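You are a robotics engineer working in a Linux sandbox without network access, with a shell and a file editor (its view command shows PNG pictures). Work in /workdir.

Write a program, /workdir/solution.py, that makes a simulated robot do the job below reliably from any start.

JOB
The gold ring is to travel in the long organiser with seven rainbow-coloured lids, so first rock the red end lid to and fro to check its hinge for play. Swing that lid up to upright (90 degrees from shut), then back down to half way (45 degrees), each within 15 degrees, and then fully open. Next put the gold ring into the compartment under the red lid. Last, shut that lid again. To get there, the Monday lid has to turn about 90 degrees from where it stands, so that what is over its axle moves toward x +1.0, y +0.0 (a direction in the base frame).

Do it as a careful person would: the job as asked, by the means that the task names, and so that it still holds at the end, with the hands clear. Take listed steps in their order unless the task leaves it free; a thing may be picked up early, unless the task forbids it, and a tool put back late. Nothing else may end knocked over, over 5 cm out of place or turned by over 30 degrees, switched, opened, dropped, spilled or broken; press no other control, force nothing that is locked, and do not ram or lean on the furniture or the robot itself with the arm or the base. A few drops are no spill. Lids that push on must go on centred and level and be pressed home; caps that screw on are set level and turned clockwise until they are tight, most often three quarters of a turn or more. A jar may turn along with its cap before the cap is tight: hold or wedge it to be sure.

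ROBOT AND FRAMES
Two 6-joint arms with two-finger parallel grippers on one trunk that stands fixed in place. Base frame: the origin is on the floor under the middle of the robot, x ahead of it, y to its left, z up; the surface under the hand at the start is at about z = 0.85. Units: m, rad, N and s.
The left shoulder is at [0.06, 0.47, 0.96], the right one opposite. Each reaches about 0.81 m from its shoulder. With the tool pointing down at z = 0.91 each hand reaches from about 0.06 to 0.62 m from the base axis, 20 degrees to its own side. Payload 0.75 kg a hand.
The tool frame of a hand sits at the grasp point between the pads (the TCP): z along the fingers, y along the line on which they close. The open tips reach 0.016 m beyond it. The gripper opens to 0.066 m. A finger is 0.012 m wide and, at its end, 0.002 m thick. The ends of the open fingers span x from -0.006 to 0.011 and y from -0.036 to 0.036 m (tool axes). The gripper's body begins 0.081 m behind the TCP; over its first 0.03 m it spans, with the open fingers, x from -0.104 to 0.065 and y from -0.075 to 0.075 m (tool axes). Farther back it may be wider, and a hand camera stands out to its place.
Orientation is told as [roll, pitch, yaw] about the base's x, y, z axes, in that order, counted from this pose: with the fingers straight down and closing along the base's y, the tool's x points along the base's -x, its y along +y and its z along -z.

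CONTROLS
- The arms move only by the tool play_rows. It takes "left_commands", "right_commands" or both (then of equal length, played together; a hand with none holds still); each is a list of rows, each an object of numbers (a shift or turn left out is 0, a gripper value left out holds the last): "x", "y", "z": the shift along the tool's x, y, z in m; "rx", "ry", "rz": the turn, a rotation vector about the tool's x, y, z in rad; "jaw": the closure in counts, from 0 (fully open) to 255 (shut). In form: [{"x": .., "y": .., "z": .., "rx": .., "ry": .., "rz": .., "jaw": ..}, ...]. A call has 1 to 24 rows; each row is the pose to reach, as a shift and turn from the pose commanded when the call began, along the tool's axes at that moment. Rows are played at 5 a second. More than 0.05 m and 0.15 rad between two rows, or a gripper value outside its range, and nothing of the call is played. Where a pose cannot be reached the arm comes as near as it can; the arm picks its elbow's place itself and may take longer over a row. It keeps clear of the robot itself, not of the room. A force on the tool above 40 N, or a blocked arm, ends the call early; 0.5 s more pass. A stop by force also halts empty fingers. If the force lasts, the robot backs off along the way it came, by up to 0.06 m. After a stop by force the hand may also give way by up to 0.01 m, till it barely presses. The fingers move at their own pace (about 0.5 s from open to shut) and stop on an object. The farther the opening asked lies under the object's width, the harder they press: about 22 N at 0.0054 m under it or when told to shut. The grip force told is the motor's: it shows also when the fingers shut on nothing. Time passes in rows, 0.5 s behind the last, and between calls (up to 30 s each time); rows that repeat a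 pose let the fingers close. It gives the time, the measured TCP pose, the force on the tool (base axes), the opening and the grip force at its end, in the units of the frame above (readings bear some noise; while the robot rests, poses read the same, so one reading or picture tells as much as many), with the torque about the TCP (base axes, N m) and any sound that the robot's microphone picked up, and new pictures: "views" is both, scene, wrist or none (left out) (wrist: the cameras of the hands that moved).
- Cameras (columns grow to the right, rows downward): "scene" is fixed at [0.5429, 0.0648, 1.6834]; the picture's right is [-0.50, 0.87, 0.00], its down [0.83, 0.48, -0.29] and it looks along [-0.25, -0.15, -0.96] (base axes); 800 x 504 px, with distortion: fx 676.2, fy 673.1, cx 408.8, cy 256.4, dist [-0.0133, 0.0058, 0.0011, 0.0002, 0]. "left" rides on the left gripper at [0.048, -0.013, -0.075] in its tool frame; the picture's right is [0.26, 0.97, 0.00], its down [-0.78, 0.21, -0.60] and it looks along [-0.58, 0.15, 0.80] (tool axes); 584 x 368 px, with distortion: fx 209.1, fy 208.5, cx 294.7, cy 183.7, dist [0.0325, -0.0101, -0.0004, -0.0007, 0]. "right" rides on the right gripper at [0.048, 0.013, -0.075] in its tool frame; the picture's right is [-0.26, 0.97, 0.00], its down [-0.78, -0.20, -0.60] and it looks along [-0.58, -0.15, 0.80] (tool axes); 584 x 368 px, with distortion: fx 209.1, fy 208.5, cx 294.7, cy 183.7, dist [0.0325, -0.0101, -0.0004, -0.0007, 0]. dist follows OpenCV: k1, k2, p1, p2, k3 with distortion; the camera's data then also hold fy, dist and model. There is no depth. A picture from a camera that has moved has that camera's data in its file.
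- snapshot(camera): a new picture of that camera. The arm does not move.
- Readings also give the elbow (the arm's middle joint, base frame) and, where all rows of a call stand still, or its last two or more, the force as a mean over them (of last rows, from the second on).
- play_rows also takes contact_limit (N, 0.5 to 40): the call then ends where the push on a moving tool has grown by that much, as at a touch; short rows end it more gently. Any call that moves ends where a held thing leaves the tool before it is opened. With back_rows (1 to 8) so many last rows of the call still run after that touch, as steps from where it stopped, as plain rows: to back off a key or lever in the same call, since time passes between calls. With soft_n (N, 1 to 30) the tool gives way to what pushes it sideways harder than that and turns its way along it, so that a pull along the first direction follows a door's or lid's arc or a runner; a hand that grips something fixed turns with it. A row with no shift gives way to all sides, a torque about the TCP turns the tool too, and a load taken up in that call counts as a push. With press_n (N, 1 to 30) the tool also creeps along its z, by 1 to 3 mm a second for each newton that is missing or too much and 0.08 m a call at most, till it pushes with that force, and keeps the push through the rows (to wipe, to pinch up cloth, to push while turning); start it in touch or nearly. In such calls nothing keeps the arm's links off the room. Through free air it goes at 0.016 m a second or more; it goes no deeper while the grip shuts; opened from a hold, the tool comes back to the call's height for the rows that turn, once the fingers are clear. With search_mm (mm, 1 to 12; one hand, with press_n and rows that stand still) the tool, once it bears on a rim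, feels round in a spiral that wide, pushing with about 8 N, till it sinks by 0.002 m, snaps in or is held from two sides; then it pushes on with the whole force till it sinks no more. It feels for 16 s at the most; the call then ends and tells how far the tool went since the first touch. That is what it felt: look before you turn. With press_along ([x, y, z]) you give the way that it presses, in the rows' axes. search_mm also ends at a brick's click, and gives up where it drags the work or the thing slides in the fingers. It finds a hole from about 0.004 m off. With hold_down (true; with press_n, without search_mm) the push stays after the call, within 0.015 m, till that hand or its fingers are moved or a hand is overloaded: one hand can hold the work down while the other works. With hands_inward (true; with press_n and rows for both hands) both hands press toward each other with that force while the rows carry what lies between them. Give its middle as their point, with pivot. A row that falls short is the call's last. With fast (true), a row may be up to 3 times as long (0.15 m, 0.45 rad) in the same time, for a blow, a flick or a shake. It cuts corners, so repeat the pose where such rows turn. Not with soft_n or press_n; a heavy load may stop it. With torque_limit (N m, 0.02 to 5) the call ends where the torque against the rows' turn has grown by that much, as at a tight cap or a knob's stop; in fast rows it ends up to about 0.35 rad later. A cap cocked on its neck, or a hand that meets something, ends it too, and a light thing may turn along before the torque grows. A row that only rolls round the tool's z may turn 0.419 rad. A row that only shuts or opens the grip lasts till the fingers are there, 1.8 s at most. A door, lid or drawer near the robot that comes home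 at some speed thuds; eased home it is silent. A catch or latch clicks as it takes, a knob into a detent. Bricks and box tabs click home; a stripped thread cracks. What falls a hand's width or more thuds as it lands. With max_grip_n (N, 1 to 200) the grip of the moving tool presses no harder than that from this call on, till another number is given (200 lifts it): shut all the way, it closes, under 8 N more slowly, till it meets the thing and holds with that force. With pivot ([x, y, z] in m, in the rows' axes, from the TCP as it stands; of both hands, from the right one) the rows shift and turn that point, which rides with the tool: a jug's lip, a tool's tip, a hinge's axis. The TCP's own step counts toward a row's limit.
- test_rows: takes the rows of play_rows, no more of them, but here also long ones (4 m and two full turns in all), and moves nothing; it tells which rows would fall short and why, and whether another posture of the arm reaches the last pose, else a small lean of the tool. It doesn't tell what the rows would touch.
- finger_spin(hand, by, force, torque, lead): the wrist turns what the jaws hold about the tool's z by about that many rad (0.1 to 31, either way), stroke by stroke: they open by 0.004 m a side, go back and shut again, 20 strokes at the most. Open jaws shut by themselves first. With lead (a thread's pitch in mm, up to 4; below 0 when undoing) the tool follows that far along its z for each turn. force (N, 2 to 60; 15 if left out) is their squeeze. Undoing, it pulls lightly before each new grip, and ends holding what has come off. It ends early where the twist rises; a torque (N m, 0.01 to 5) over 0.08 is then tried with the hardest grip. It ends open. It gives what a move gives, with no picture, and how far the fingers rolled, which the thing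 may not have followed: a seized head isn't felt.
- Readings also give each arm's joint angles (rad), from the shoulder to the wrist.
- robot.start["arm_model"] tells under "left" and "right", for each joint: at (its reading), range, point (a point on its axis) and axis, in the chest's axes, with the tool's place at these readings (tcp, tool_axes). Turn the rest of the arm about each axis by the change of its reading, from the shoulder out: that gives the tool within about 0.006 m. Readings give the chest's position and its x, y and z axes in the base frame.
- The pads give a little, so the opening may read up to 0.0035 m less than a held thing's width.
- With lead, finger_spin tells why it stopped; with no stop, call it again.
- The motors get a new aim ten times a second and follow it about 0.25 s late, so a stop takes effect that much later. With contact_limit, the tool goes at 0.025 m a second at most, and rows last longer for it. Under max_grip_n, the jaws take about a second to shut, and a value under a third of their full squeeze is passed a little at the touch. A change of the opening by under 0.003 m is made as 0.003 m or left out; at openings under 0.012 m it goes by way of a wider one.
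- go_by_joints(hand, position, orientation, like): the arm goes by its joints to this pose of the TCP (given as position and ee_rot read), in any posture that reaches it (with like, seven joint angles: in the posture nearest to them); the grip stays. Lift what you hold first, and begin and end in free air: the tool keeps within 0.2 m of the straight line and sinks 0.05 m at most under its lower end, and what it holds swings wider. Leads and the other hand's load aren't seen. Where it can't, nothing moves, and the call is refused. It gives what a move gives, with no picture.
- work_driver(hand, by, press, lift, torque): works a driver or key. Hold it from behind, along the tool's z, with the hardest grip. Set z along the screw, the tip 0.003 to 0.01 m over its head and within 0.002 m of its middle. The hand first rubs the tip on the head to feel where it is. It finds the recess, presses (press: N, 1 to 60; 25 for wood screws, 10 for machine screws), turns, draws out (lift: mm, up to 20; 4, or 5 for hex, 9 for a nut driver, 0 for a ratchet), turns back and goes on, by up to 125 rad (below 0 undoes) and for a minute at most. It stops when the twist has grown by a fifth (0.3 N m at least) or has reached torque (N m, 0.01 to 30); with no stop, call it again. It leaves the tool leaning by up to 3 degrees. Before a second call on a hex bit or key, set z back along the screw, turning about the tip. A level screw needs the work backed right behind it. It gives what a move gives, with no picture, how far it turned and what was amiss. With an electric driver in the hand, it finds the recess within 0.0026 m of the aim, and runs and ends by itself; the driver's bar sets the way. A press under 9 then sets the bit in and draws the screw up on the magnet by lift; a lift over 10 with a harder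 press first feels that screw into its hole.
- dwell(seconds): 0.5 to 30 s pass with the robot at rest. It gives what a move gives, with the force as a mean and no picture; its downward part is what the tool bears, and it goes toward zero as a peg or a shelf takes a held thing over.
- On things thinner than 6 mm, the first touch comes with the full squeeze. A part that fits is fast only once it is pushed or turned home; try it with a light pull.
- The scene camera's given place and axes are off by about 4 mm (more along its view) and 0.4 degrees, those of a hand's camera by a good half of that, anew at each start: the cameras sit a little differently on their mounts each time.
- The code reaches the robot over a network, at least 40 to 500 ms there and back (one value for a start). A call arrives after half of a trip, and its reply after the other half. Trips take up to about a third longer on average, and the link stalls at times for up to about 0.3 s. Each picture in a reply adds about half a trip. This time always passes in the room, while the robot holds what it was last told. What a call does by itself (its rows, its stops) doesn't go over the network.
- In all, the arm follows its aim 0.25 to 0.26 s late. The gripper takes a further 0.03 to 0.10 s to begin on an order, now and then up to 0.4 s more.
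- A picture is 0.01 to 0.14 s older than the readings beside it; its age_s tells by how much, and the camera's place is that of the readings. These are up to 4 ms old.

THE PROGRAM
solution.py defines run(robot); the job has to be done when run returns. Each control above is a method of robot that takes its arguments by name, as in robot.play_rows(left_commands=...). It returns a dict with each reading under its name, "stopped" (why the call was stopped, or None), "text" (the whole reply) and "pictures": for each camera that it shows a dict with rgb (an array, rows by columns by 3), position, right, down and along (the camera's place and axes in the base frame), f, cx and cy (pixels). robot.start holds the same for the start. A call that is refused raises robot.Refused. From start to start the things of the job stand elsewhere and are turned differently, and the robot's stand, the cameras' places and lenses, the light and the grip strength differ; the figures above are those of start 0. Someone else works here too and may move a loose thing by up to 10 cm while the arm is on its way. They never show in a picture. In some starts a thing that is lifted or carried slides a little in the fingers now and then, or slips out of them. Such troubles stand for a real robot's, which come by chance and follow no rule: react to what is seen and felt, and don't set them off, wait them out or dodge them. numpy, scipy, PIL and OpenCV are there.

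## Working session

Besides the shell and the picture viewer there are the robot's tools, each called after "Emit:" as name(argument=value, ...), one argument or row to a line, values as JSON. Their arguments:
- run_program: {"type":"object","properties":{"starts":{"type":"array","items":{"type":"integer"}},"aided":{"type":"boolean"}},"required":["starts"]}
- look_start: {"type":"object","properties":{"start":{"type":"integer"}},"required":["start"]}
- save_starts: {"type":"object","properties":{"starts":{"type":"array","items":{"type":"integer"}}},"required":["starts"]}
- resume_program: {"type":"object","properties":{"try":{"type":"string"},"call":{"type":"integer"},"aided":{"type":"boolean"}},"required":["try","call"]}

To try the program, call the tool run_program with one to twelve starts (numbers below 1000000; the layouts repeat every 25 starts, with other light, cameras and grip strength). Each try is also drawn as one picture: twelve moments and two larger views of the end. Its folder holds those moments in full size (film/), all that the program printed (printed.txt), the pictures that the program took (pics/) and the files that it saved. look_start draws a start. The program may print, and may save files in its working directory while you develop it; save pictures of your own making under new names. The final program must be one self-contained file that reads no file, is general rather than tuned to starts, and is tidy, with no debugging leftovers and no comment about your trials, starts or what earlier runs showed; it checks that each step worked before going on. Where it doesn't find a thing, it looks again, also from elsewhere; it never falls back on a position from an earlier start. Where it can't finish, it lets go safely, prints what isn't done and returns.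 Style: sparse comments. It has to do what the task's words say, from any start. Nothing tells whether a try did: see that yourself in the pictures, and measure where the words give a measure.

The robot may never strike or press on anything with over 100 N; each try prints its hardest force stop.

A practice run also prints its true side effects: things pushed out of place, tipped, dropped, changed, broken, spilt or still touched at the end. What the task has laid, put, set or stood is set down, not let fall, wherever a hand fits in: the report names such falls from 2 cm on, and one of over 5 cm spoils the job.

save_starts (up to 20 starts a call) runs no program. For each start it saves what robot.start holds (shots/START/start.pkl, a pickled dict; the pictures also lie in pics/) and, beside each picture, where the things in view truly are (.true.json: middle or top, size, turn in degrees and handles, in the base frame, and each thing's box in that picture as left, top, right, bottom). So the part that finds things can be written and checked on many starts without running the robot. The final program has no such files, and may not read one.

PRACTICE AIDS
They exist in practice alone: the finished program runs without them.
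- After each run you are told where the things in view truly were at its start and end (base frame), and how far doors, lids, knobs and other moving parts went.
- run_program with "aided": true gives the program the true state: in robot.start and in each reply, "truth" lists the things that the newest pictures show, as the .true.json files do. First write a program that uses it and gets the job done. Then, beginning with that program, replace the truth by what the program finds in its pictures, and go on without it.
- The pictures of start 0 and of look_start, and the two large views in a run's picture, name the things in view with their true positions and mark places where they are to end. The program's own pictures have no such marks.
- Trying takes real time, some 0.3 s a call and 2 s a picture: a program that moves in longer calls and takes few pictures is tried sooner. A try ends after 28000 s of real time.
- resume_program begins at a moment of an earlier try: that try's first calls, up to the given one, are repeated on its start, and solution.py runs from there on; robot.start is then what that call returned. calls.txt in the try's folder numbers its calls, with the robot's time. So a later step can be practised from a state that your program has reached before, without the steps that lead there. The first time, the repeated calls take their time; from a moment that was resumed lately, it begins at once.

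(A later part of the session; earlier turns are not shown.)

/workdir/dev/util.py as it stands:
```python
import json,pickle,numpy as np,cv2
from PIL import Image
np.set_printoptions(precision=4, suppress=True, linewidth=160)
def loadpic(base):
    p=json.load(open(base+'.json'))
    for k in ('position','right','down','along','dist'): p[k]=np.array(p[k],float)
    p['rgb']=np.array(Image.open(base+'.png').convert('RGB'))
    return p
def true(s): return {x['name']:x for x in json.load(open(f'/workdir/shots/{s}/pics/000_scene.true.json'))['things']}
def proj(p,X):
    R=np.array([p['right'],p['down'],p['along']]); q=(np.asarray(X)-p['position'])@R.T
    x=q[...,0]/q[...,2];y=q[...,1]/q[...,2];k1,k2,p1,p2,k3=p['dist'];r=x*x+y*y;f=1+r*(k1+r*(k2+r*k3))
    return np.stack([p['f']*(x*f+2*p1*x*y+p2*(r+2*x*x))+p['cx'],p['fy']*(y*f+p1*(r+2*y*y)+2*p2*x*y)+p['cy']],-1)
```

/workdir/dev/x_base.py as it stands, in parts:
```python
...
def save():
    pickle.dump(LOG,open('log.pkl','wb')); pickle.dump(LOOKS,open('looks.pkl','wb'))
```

```bash
cd /workdir; cat dev/chk.py; ls runs/054_start4038/pics | grep png | tr '\n' ' '; echo; ls runs/054_start4039/pics | grep png | tr '\n' ' '
```

```text
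# offline check of final-build runs: lid angles from the wrist pictures, ring in the well, box shift
import sys,glob,os; sys.path.insert(0,'/workdir/dev')
from util import *
from multiprocessing import Pool
src=open('/workdir/solution.py').read().split('import pickle, sys, traceback')[0]; exec(src)
def one(d):
    fs=sorted(glob.glob(d+'/pics/*.json'))[5:]; box=None; ang=[]; P=[]; ins=[]
    for f in fs:
        v=View(loadpic(f[:-5]))
        if 'scene' in f:
            b=find_box(v,v.pose)
            if b is not None: box=b; P.append(b.p[:2]*1e3); ins.append(bool(gold_in_compartment(v,b.inv()*v.pose))); ang.append('S')
            continue
        r=locate_tool(v,box.inv()*v.pose,Pose(),(0.012,0.008,4,4))
        if r and r[1] is not None and (not ang or ang[-1]=='S' or abs(ang[-1]-r[1])>6): ang.append(round(r[1]))
    return '%s %s in well %s shift %s'%(d.split('start')[1],' '.join(map(str,ang)),ins[-1],np.round(P[-1]-P[-2]))
if __name__=='__main__':
    for l in Pool(2).map(one,sorted(sum((glob.glob(f'/workdir/runs/{n}_*') for n in sys.argv[1:]),[]))): print(l)
000_left.png 000_right.png 000_scene.png 001_left.png 002_right.png 006_scene.png 007_scene.png 011_right.png 016_left.png 021_right.png 027_left.png 032_right.png 038_left.png 043_right.png 056_left.png 058_left.png 060_left.png 083_left.png 090_right.png 092_right.png 099_right.png 107_right.png 110_right.png 117_right.png 119_scene.png 122_right.png 127_left.png 132_right.png 137_right.png 141_right.png 143_right.png 150_right.png 152_right.png 155_right.png 162_right.png 165_scene.png 168_right.png 175_right.png 184_right.png 
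000_left.png 000_right.png 000_scene.png 001_left.png 002_right.png 006_scene.png 007_scene.png 010_right.png 023_left.png 026_left.png 028_left.png 050_left.png 056_right.png 059_right.png 066_right.png 074_right.png 078_right.png 085_right.png 088_scene.png 092_left.png 099_left.png 101_left.png 108_left.png 111_left.png 119_left.png 123_scene.png 126_left.png 134_left.png 146_right.png 148_right.png 
```

```bash
cd /workdir; python - <<'E'
from PIL import Image, ImageDraw
import glob, numpy as np, cv2
W,H=260,200
runs=sorted(glob.glob('runs/054_start*'))
im=Image.new('RGB',(W*6,H*4))
for i,d in enumerate(runs):
    sc=sorted(glob.glob(d+'/pics/*_scene.png'))[-1]
    p=Image.open(sc).convert('RGB'); a=np.array(p).astype(int)
    m=((a[...,0]>110)&(a[...,0]>2.3*a[...,1])&(a[...,0]>2.3*a[...,2])&(abs(a[...,1]-a[...,2])<25)).astype(np.uint8)
    hsv=cv2.cvtColor(np.array(p),cv2.COLOR_RGB2HSV)
    o=((hsv[...,0]>8)&(hsv[...,0]<18)&(hsv[...,1]>150)&(hsv[...,2]>130)).astype(np.uint8)
    near=cv2.dilate(o,np.ones((61,61),np.uint8))
    n,l,s,c=cv2.connectedComponentsWithStats(m*near); k=1+np.argmax(s[1:,4]); x,y=c[k]
    q=p.crop((int(x-65),int(y-55),int(x+65),int(y+45))).resize((W,H),Image.LANCZOS); ImageDraw.Draw(q).text((4,4),d[-4:],fill=(0,0,255))
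    im.paste(q,((i%6)*W,(i//6)*2*H))
    e=Image.open(sorted(glob.glob(d+'/film/*.png'))[-1]).convert('RGB').resize((W,163),Image.LANCZOS)
    im.paste(e,((i%6)*W,((i//6)*2+1)*H))
im.save('dev/v054.png')
W,H=584,368
names=['011_right','016_left','021_right','027_left','032_right','038_left','043_right','056_left','060_left']
im=Image.new('RGB',(W*3,H*3))
for i,n in enumerate(names):
    p=Image.open(f'runs/054_start4038/pics/{n}.png').convert('RGB'); ImageDraw.Draw(p).text((5,5),n,fill=(255,0,0))
    im.paste(p,((i%3)*W,(i//3)*H))
im.save('dev/v4038.png')
E
grep -n "def " solution.py | sed -n 60,130p
```

```text
560:    def move(self, *goals, step=0.02):
579:    def settle(self, goal, within=0.0012):
588:    def shove(self, rise, bias=np.zeros(3)):
592:    def bear_down(self, spot):
597:    def lower(self, *goals):
605:    def park(self):
611:    def view(self):
628:def raised(pose, height):
634:    def __init__(self, robot):
643:    def at(self, point, axes, part=TIP):
647:    def withdraw(self):
659:    def views(self):
671:    def survey(self):
678:    def look(self, hand, doubt=NEXT_LOOK):
694:    def watch(self, hand, point, axes, part=TIP, doubt=FIRST_LOOK, lid=True):
707:    def press(self, hand, point, axes, force):
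718:    def unlatch(self):
738:    def lift_tab(self, hand):
739:        def nail(x, z):
756:    def touch(self, angle, side, gap=0.0):
765:    def swing(self, side, target, within):
781:    def view_hinge(self):
786:    def begin_swing(self):
793:    def rock(self):
800:    def open_fully(self):
804:    def clearance(self, poses, opening, angle):
812:    def level_axes(self, hand, heading, lean):
816:    def across(self, hand, point, leans):
824:    def post(self, hand):
827:    def best_grasp(self, ring, angle, margins, options):
840:    def plan_stowing(self, ring, margin):
849:    def shift_ring(self, ring):
865:    def make_room(self):
871:    def spot_ring(self):
899:    def beside_box(self, point):
902:    def off_well(self, point, bounds):
905:    def topple_ring(self):
912:    def poke(self, ring, axis):
914:        def stroke(centre, way, axes):
942:    def holds_ring(self, hand):
945:    def take_ring(self, hand, ring, axes):
950:        def over(height):
953:        def sighted(doubt):
980:    def check_grip(self, hand):
984:    def carry(self, hand, goal):
992:    def put_ring(self, hand, grasp, axes):
1014:    def leave_well(self, hand):
1028:    def stow_ring(self):
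1043:    def draw_down(self, target):
1064:    def shut(self):
1073:    def attempt(self, name, step, needs_box=True):
1086:def run(robot):
```

View /workdir/dev/v054.png

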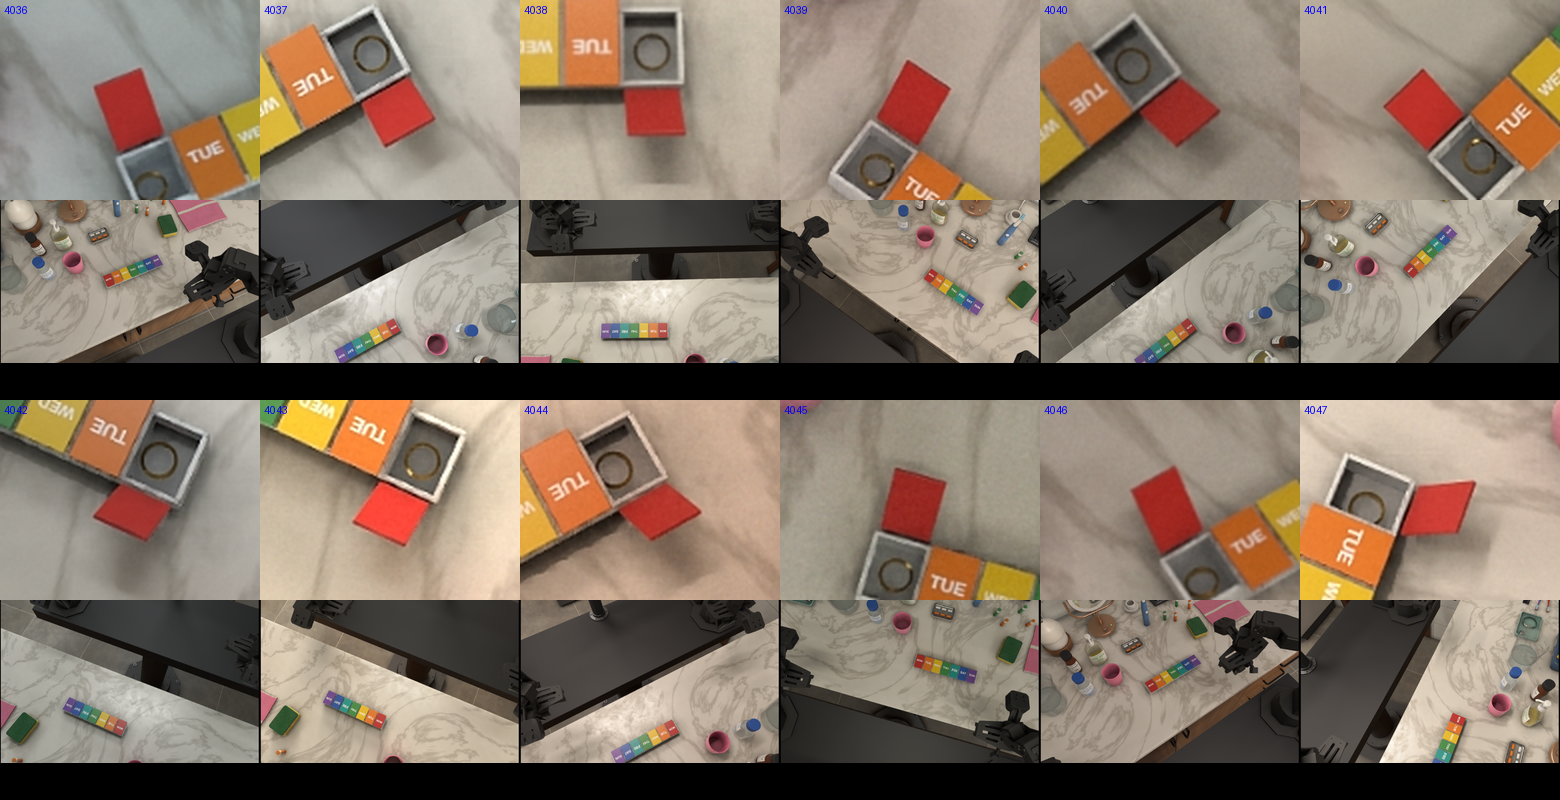

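View /workdir/dev/v4038.png

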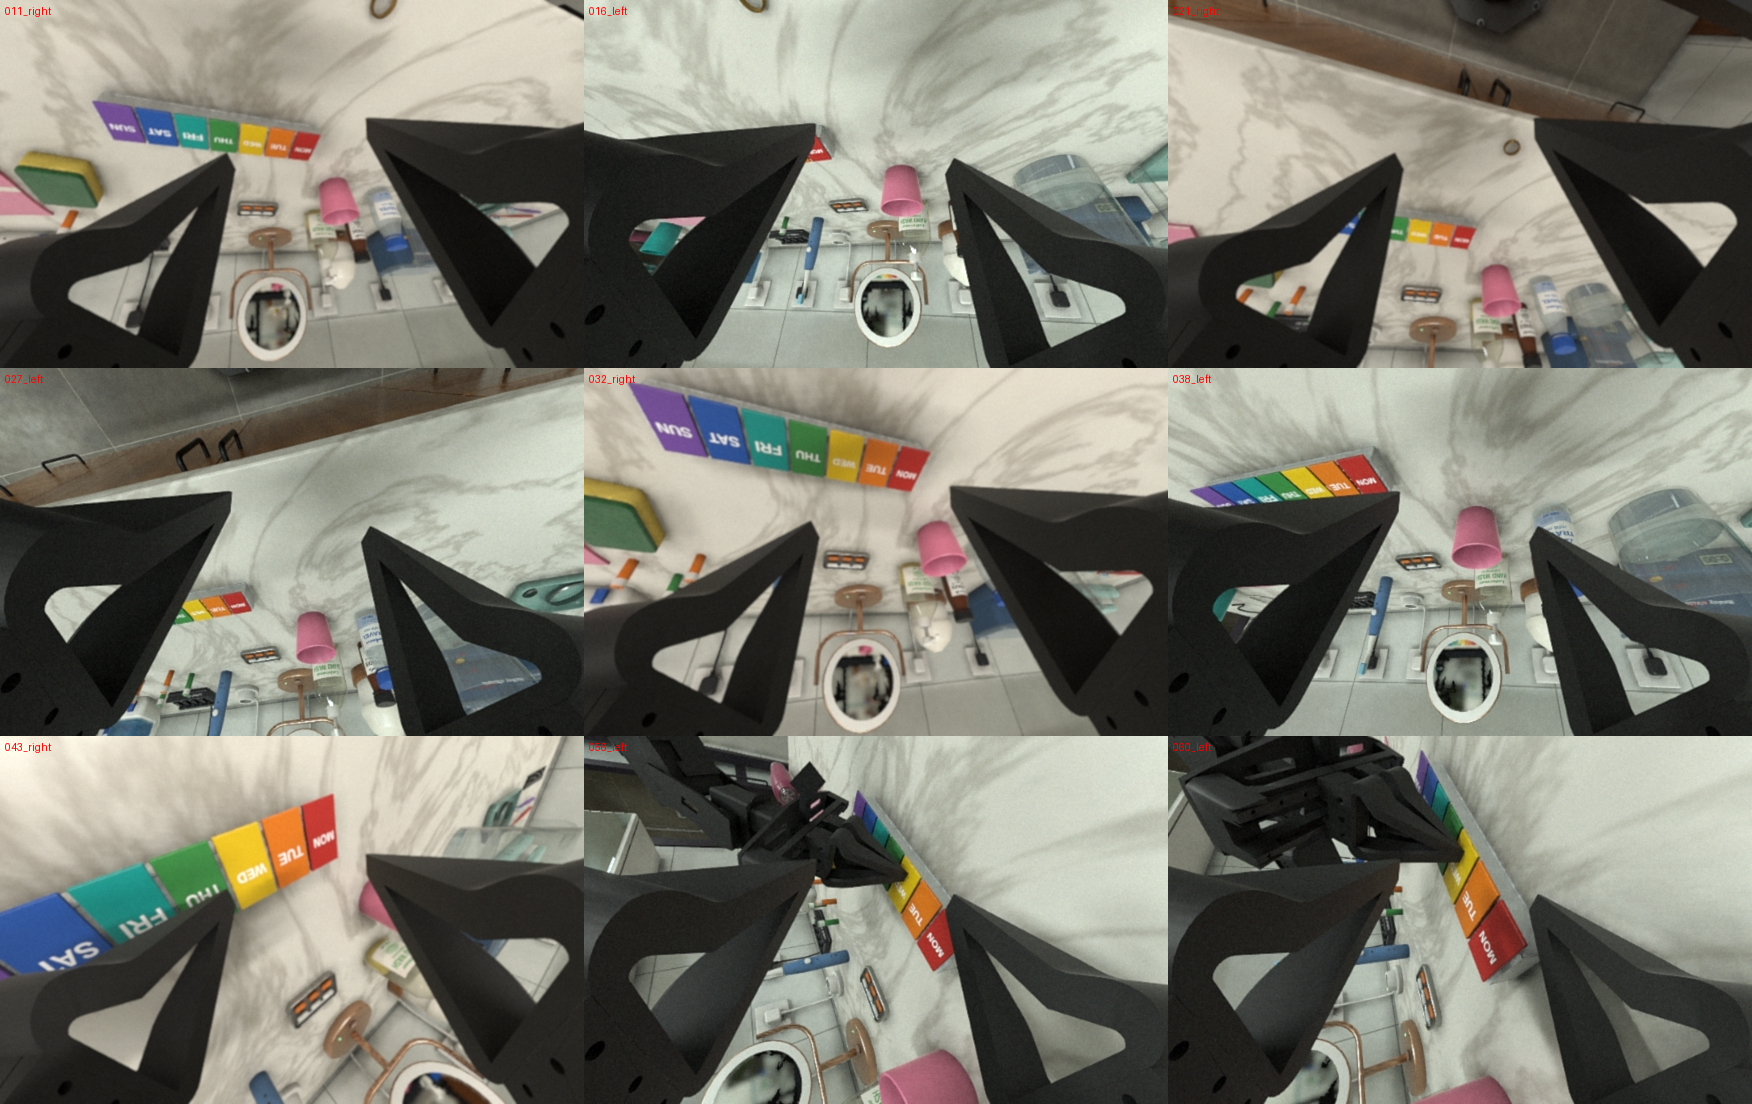

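```bash
cd /workdir; python - <<'E'
from PIL import Image, ImageDraw
d='runs/054_start4038/pics/'
im=Image.new('RGB',(1752,504+368))
for i,n in enumerate(['006_scene','119_scene']):
    p=Image.open(d+n+'.png').convert('RGB'); ImageDraw.Draw(p).text((5,5),n,fill=(255,0,0)); im.paste(p,(i*800,0))
for i,n in enumerate(['122_right','127_left','132_right']):
    p=Image.open(d+n+'.png').convert('RGB'); ImageDraw.Draw(p).text((5,5),n,fill=(255,0,0)); im.paste(p,(i*584,504))
im.save('dev/v4038b.png')
E
sed -n 865,898p solution.py; grep -nE "open\(|pickle|np\.load|imread|imwrite|truth|\.save\(" solution.py; python -m py_compile solution.py && echo compiles
```

```text
    def make_room(self):
        """Moves the ring away first if the open lid would be in the way of taking it."""
        ring = self.spot_ring()
        if not self.plan_stowing(ring, 0.011):
            self.shift_ring(ring)

    def spot_ring(self):
        """The place of the ring on the counter or on the box, or None if it lies in the open compartment."""
        best, most, inside = None, 0.07, False
        for number, (view, eye) in enumerate(self.views()):
            box = find_box(view, eye)
            if box is not None:
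                self.box = self.box if number else box
                eye = self.box * box.inv() * eye
                inside |= self.angle > 100 and gold_in_compartment(view, self.box.inv() * eye)
            ring, strength = find_ring(view, eye, 0)
            if self.beside_box(ring) < 0:
                perched, strength = find_ring(view, eye, BOX_HEIGHT + LID_THICK)
                if strength > 0.15 and self.off_well(ring, [0.009, 0.007]) and self.off_well(perched, [0.017, 0.013]):
                    return perched
            elif strength > most:
                best, most = ring, strength
            # A hand's camera is less sure of the compartment, so it searches the counter as well.
            if inside and not number:
                break
            if most > 0.115:
                return best
        if inside:
            return None
        if best is None:
            self.topple_ring()
            raise Setback('the ring was not found lying flat')
        return best

compiles
```

View /workdir/dev/v4038b.png

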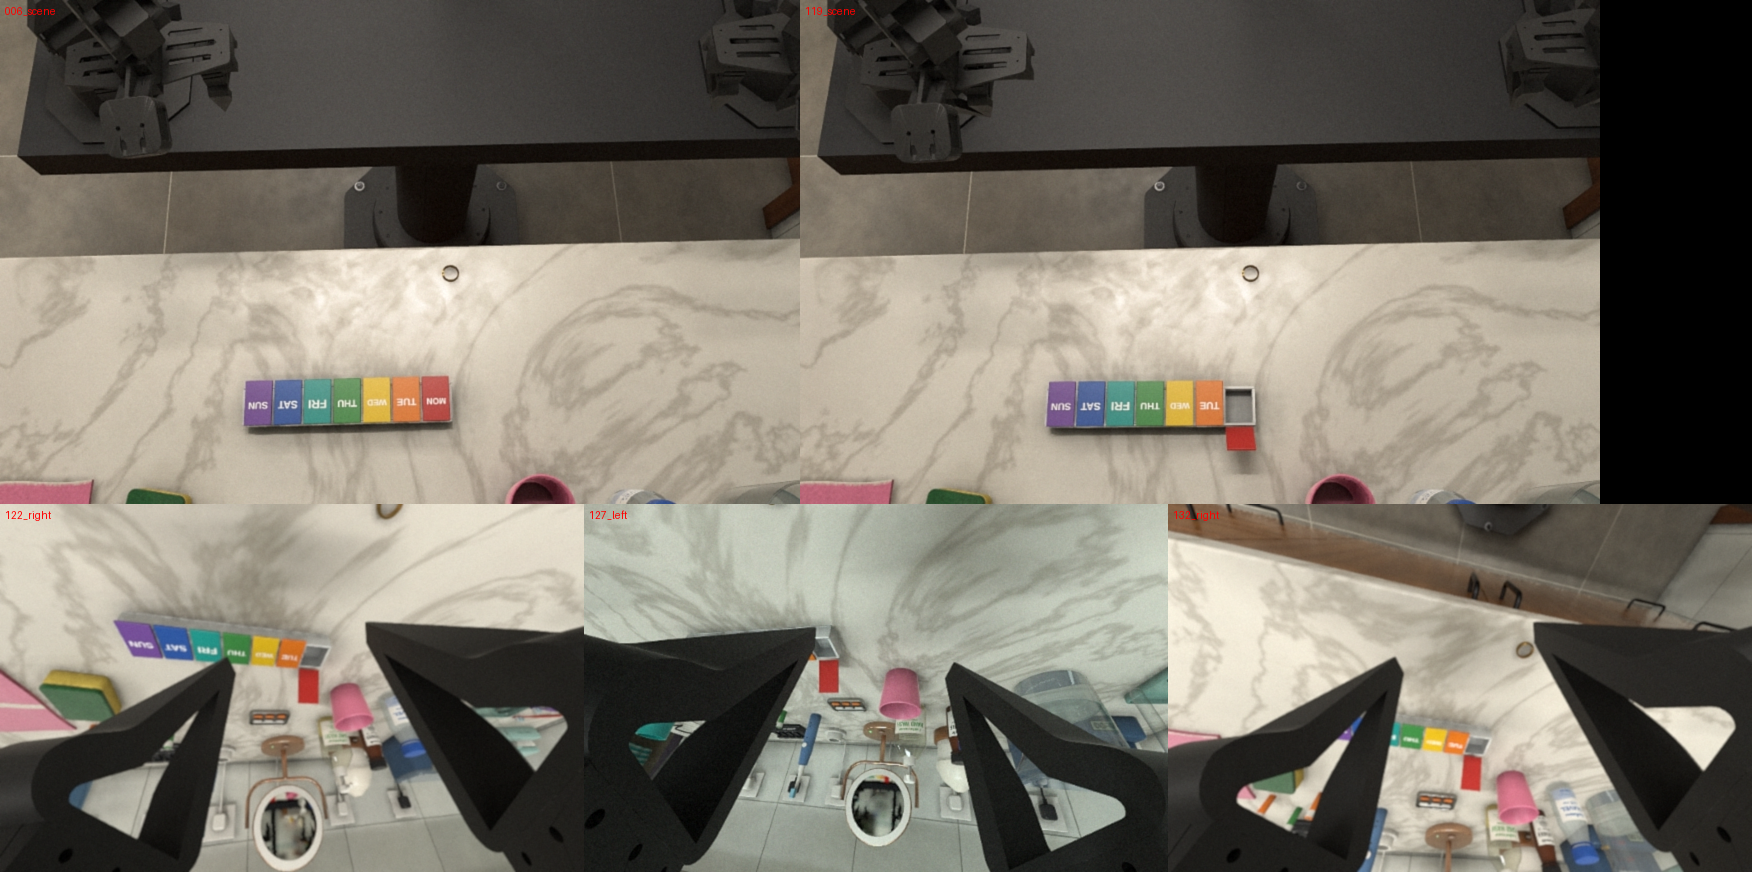

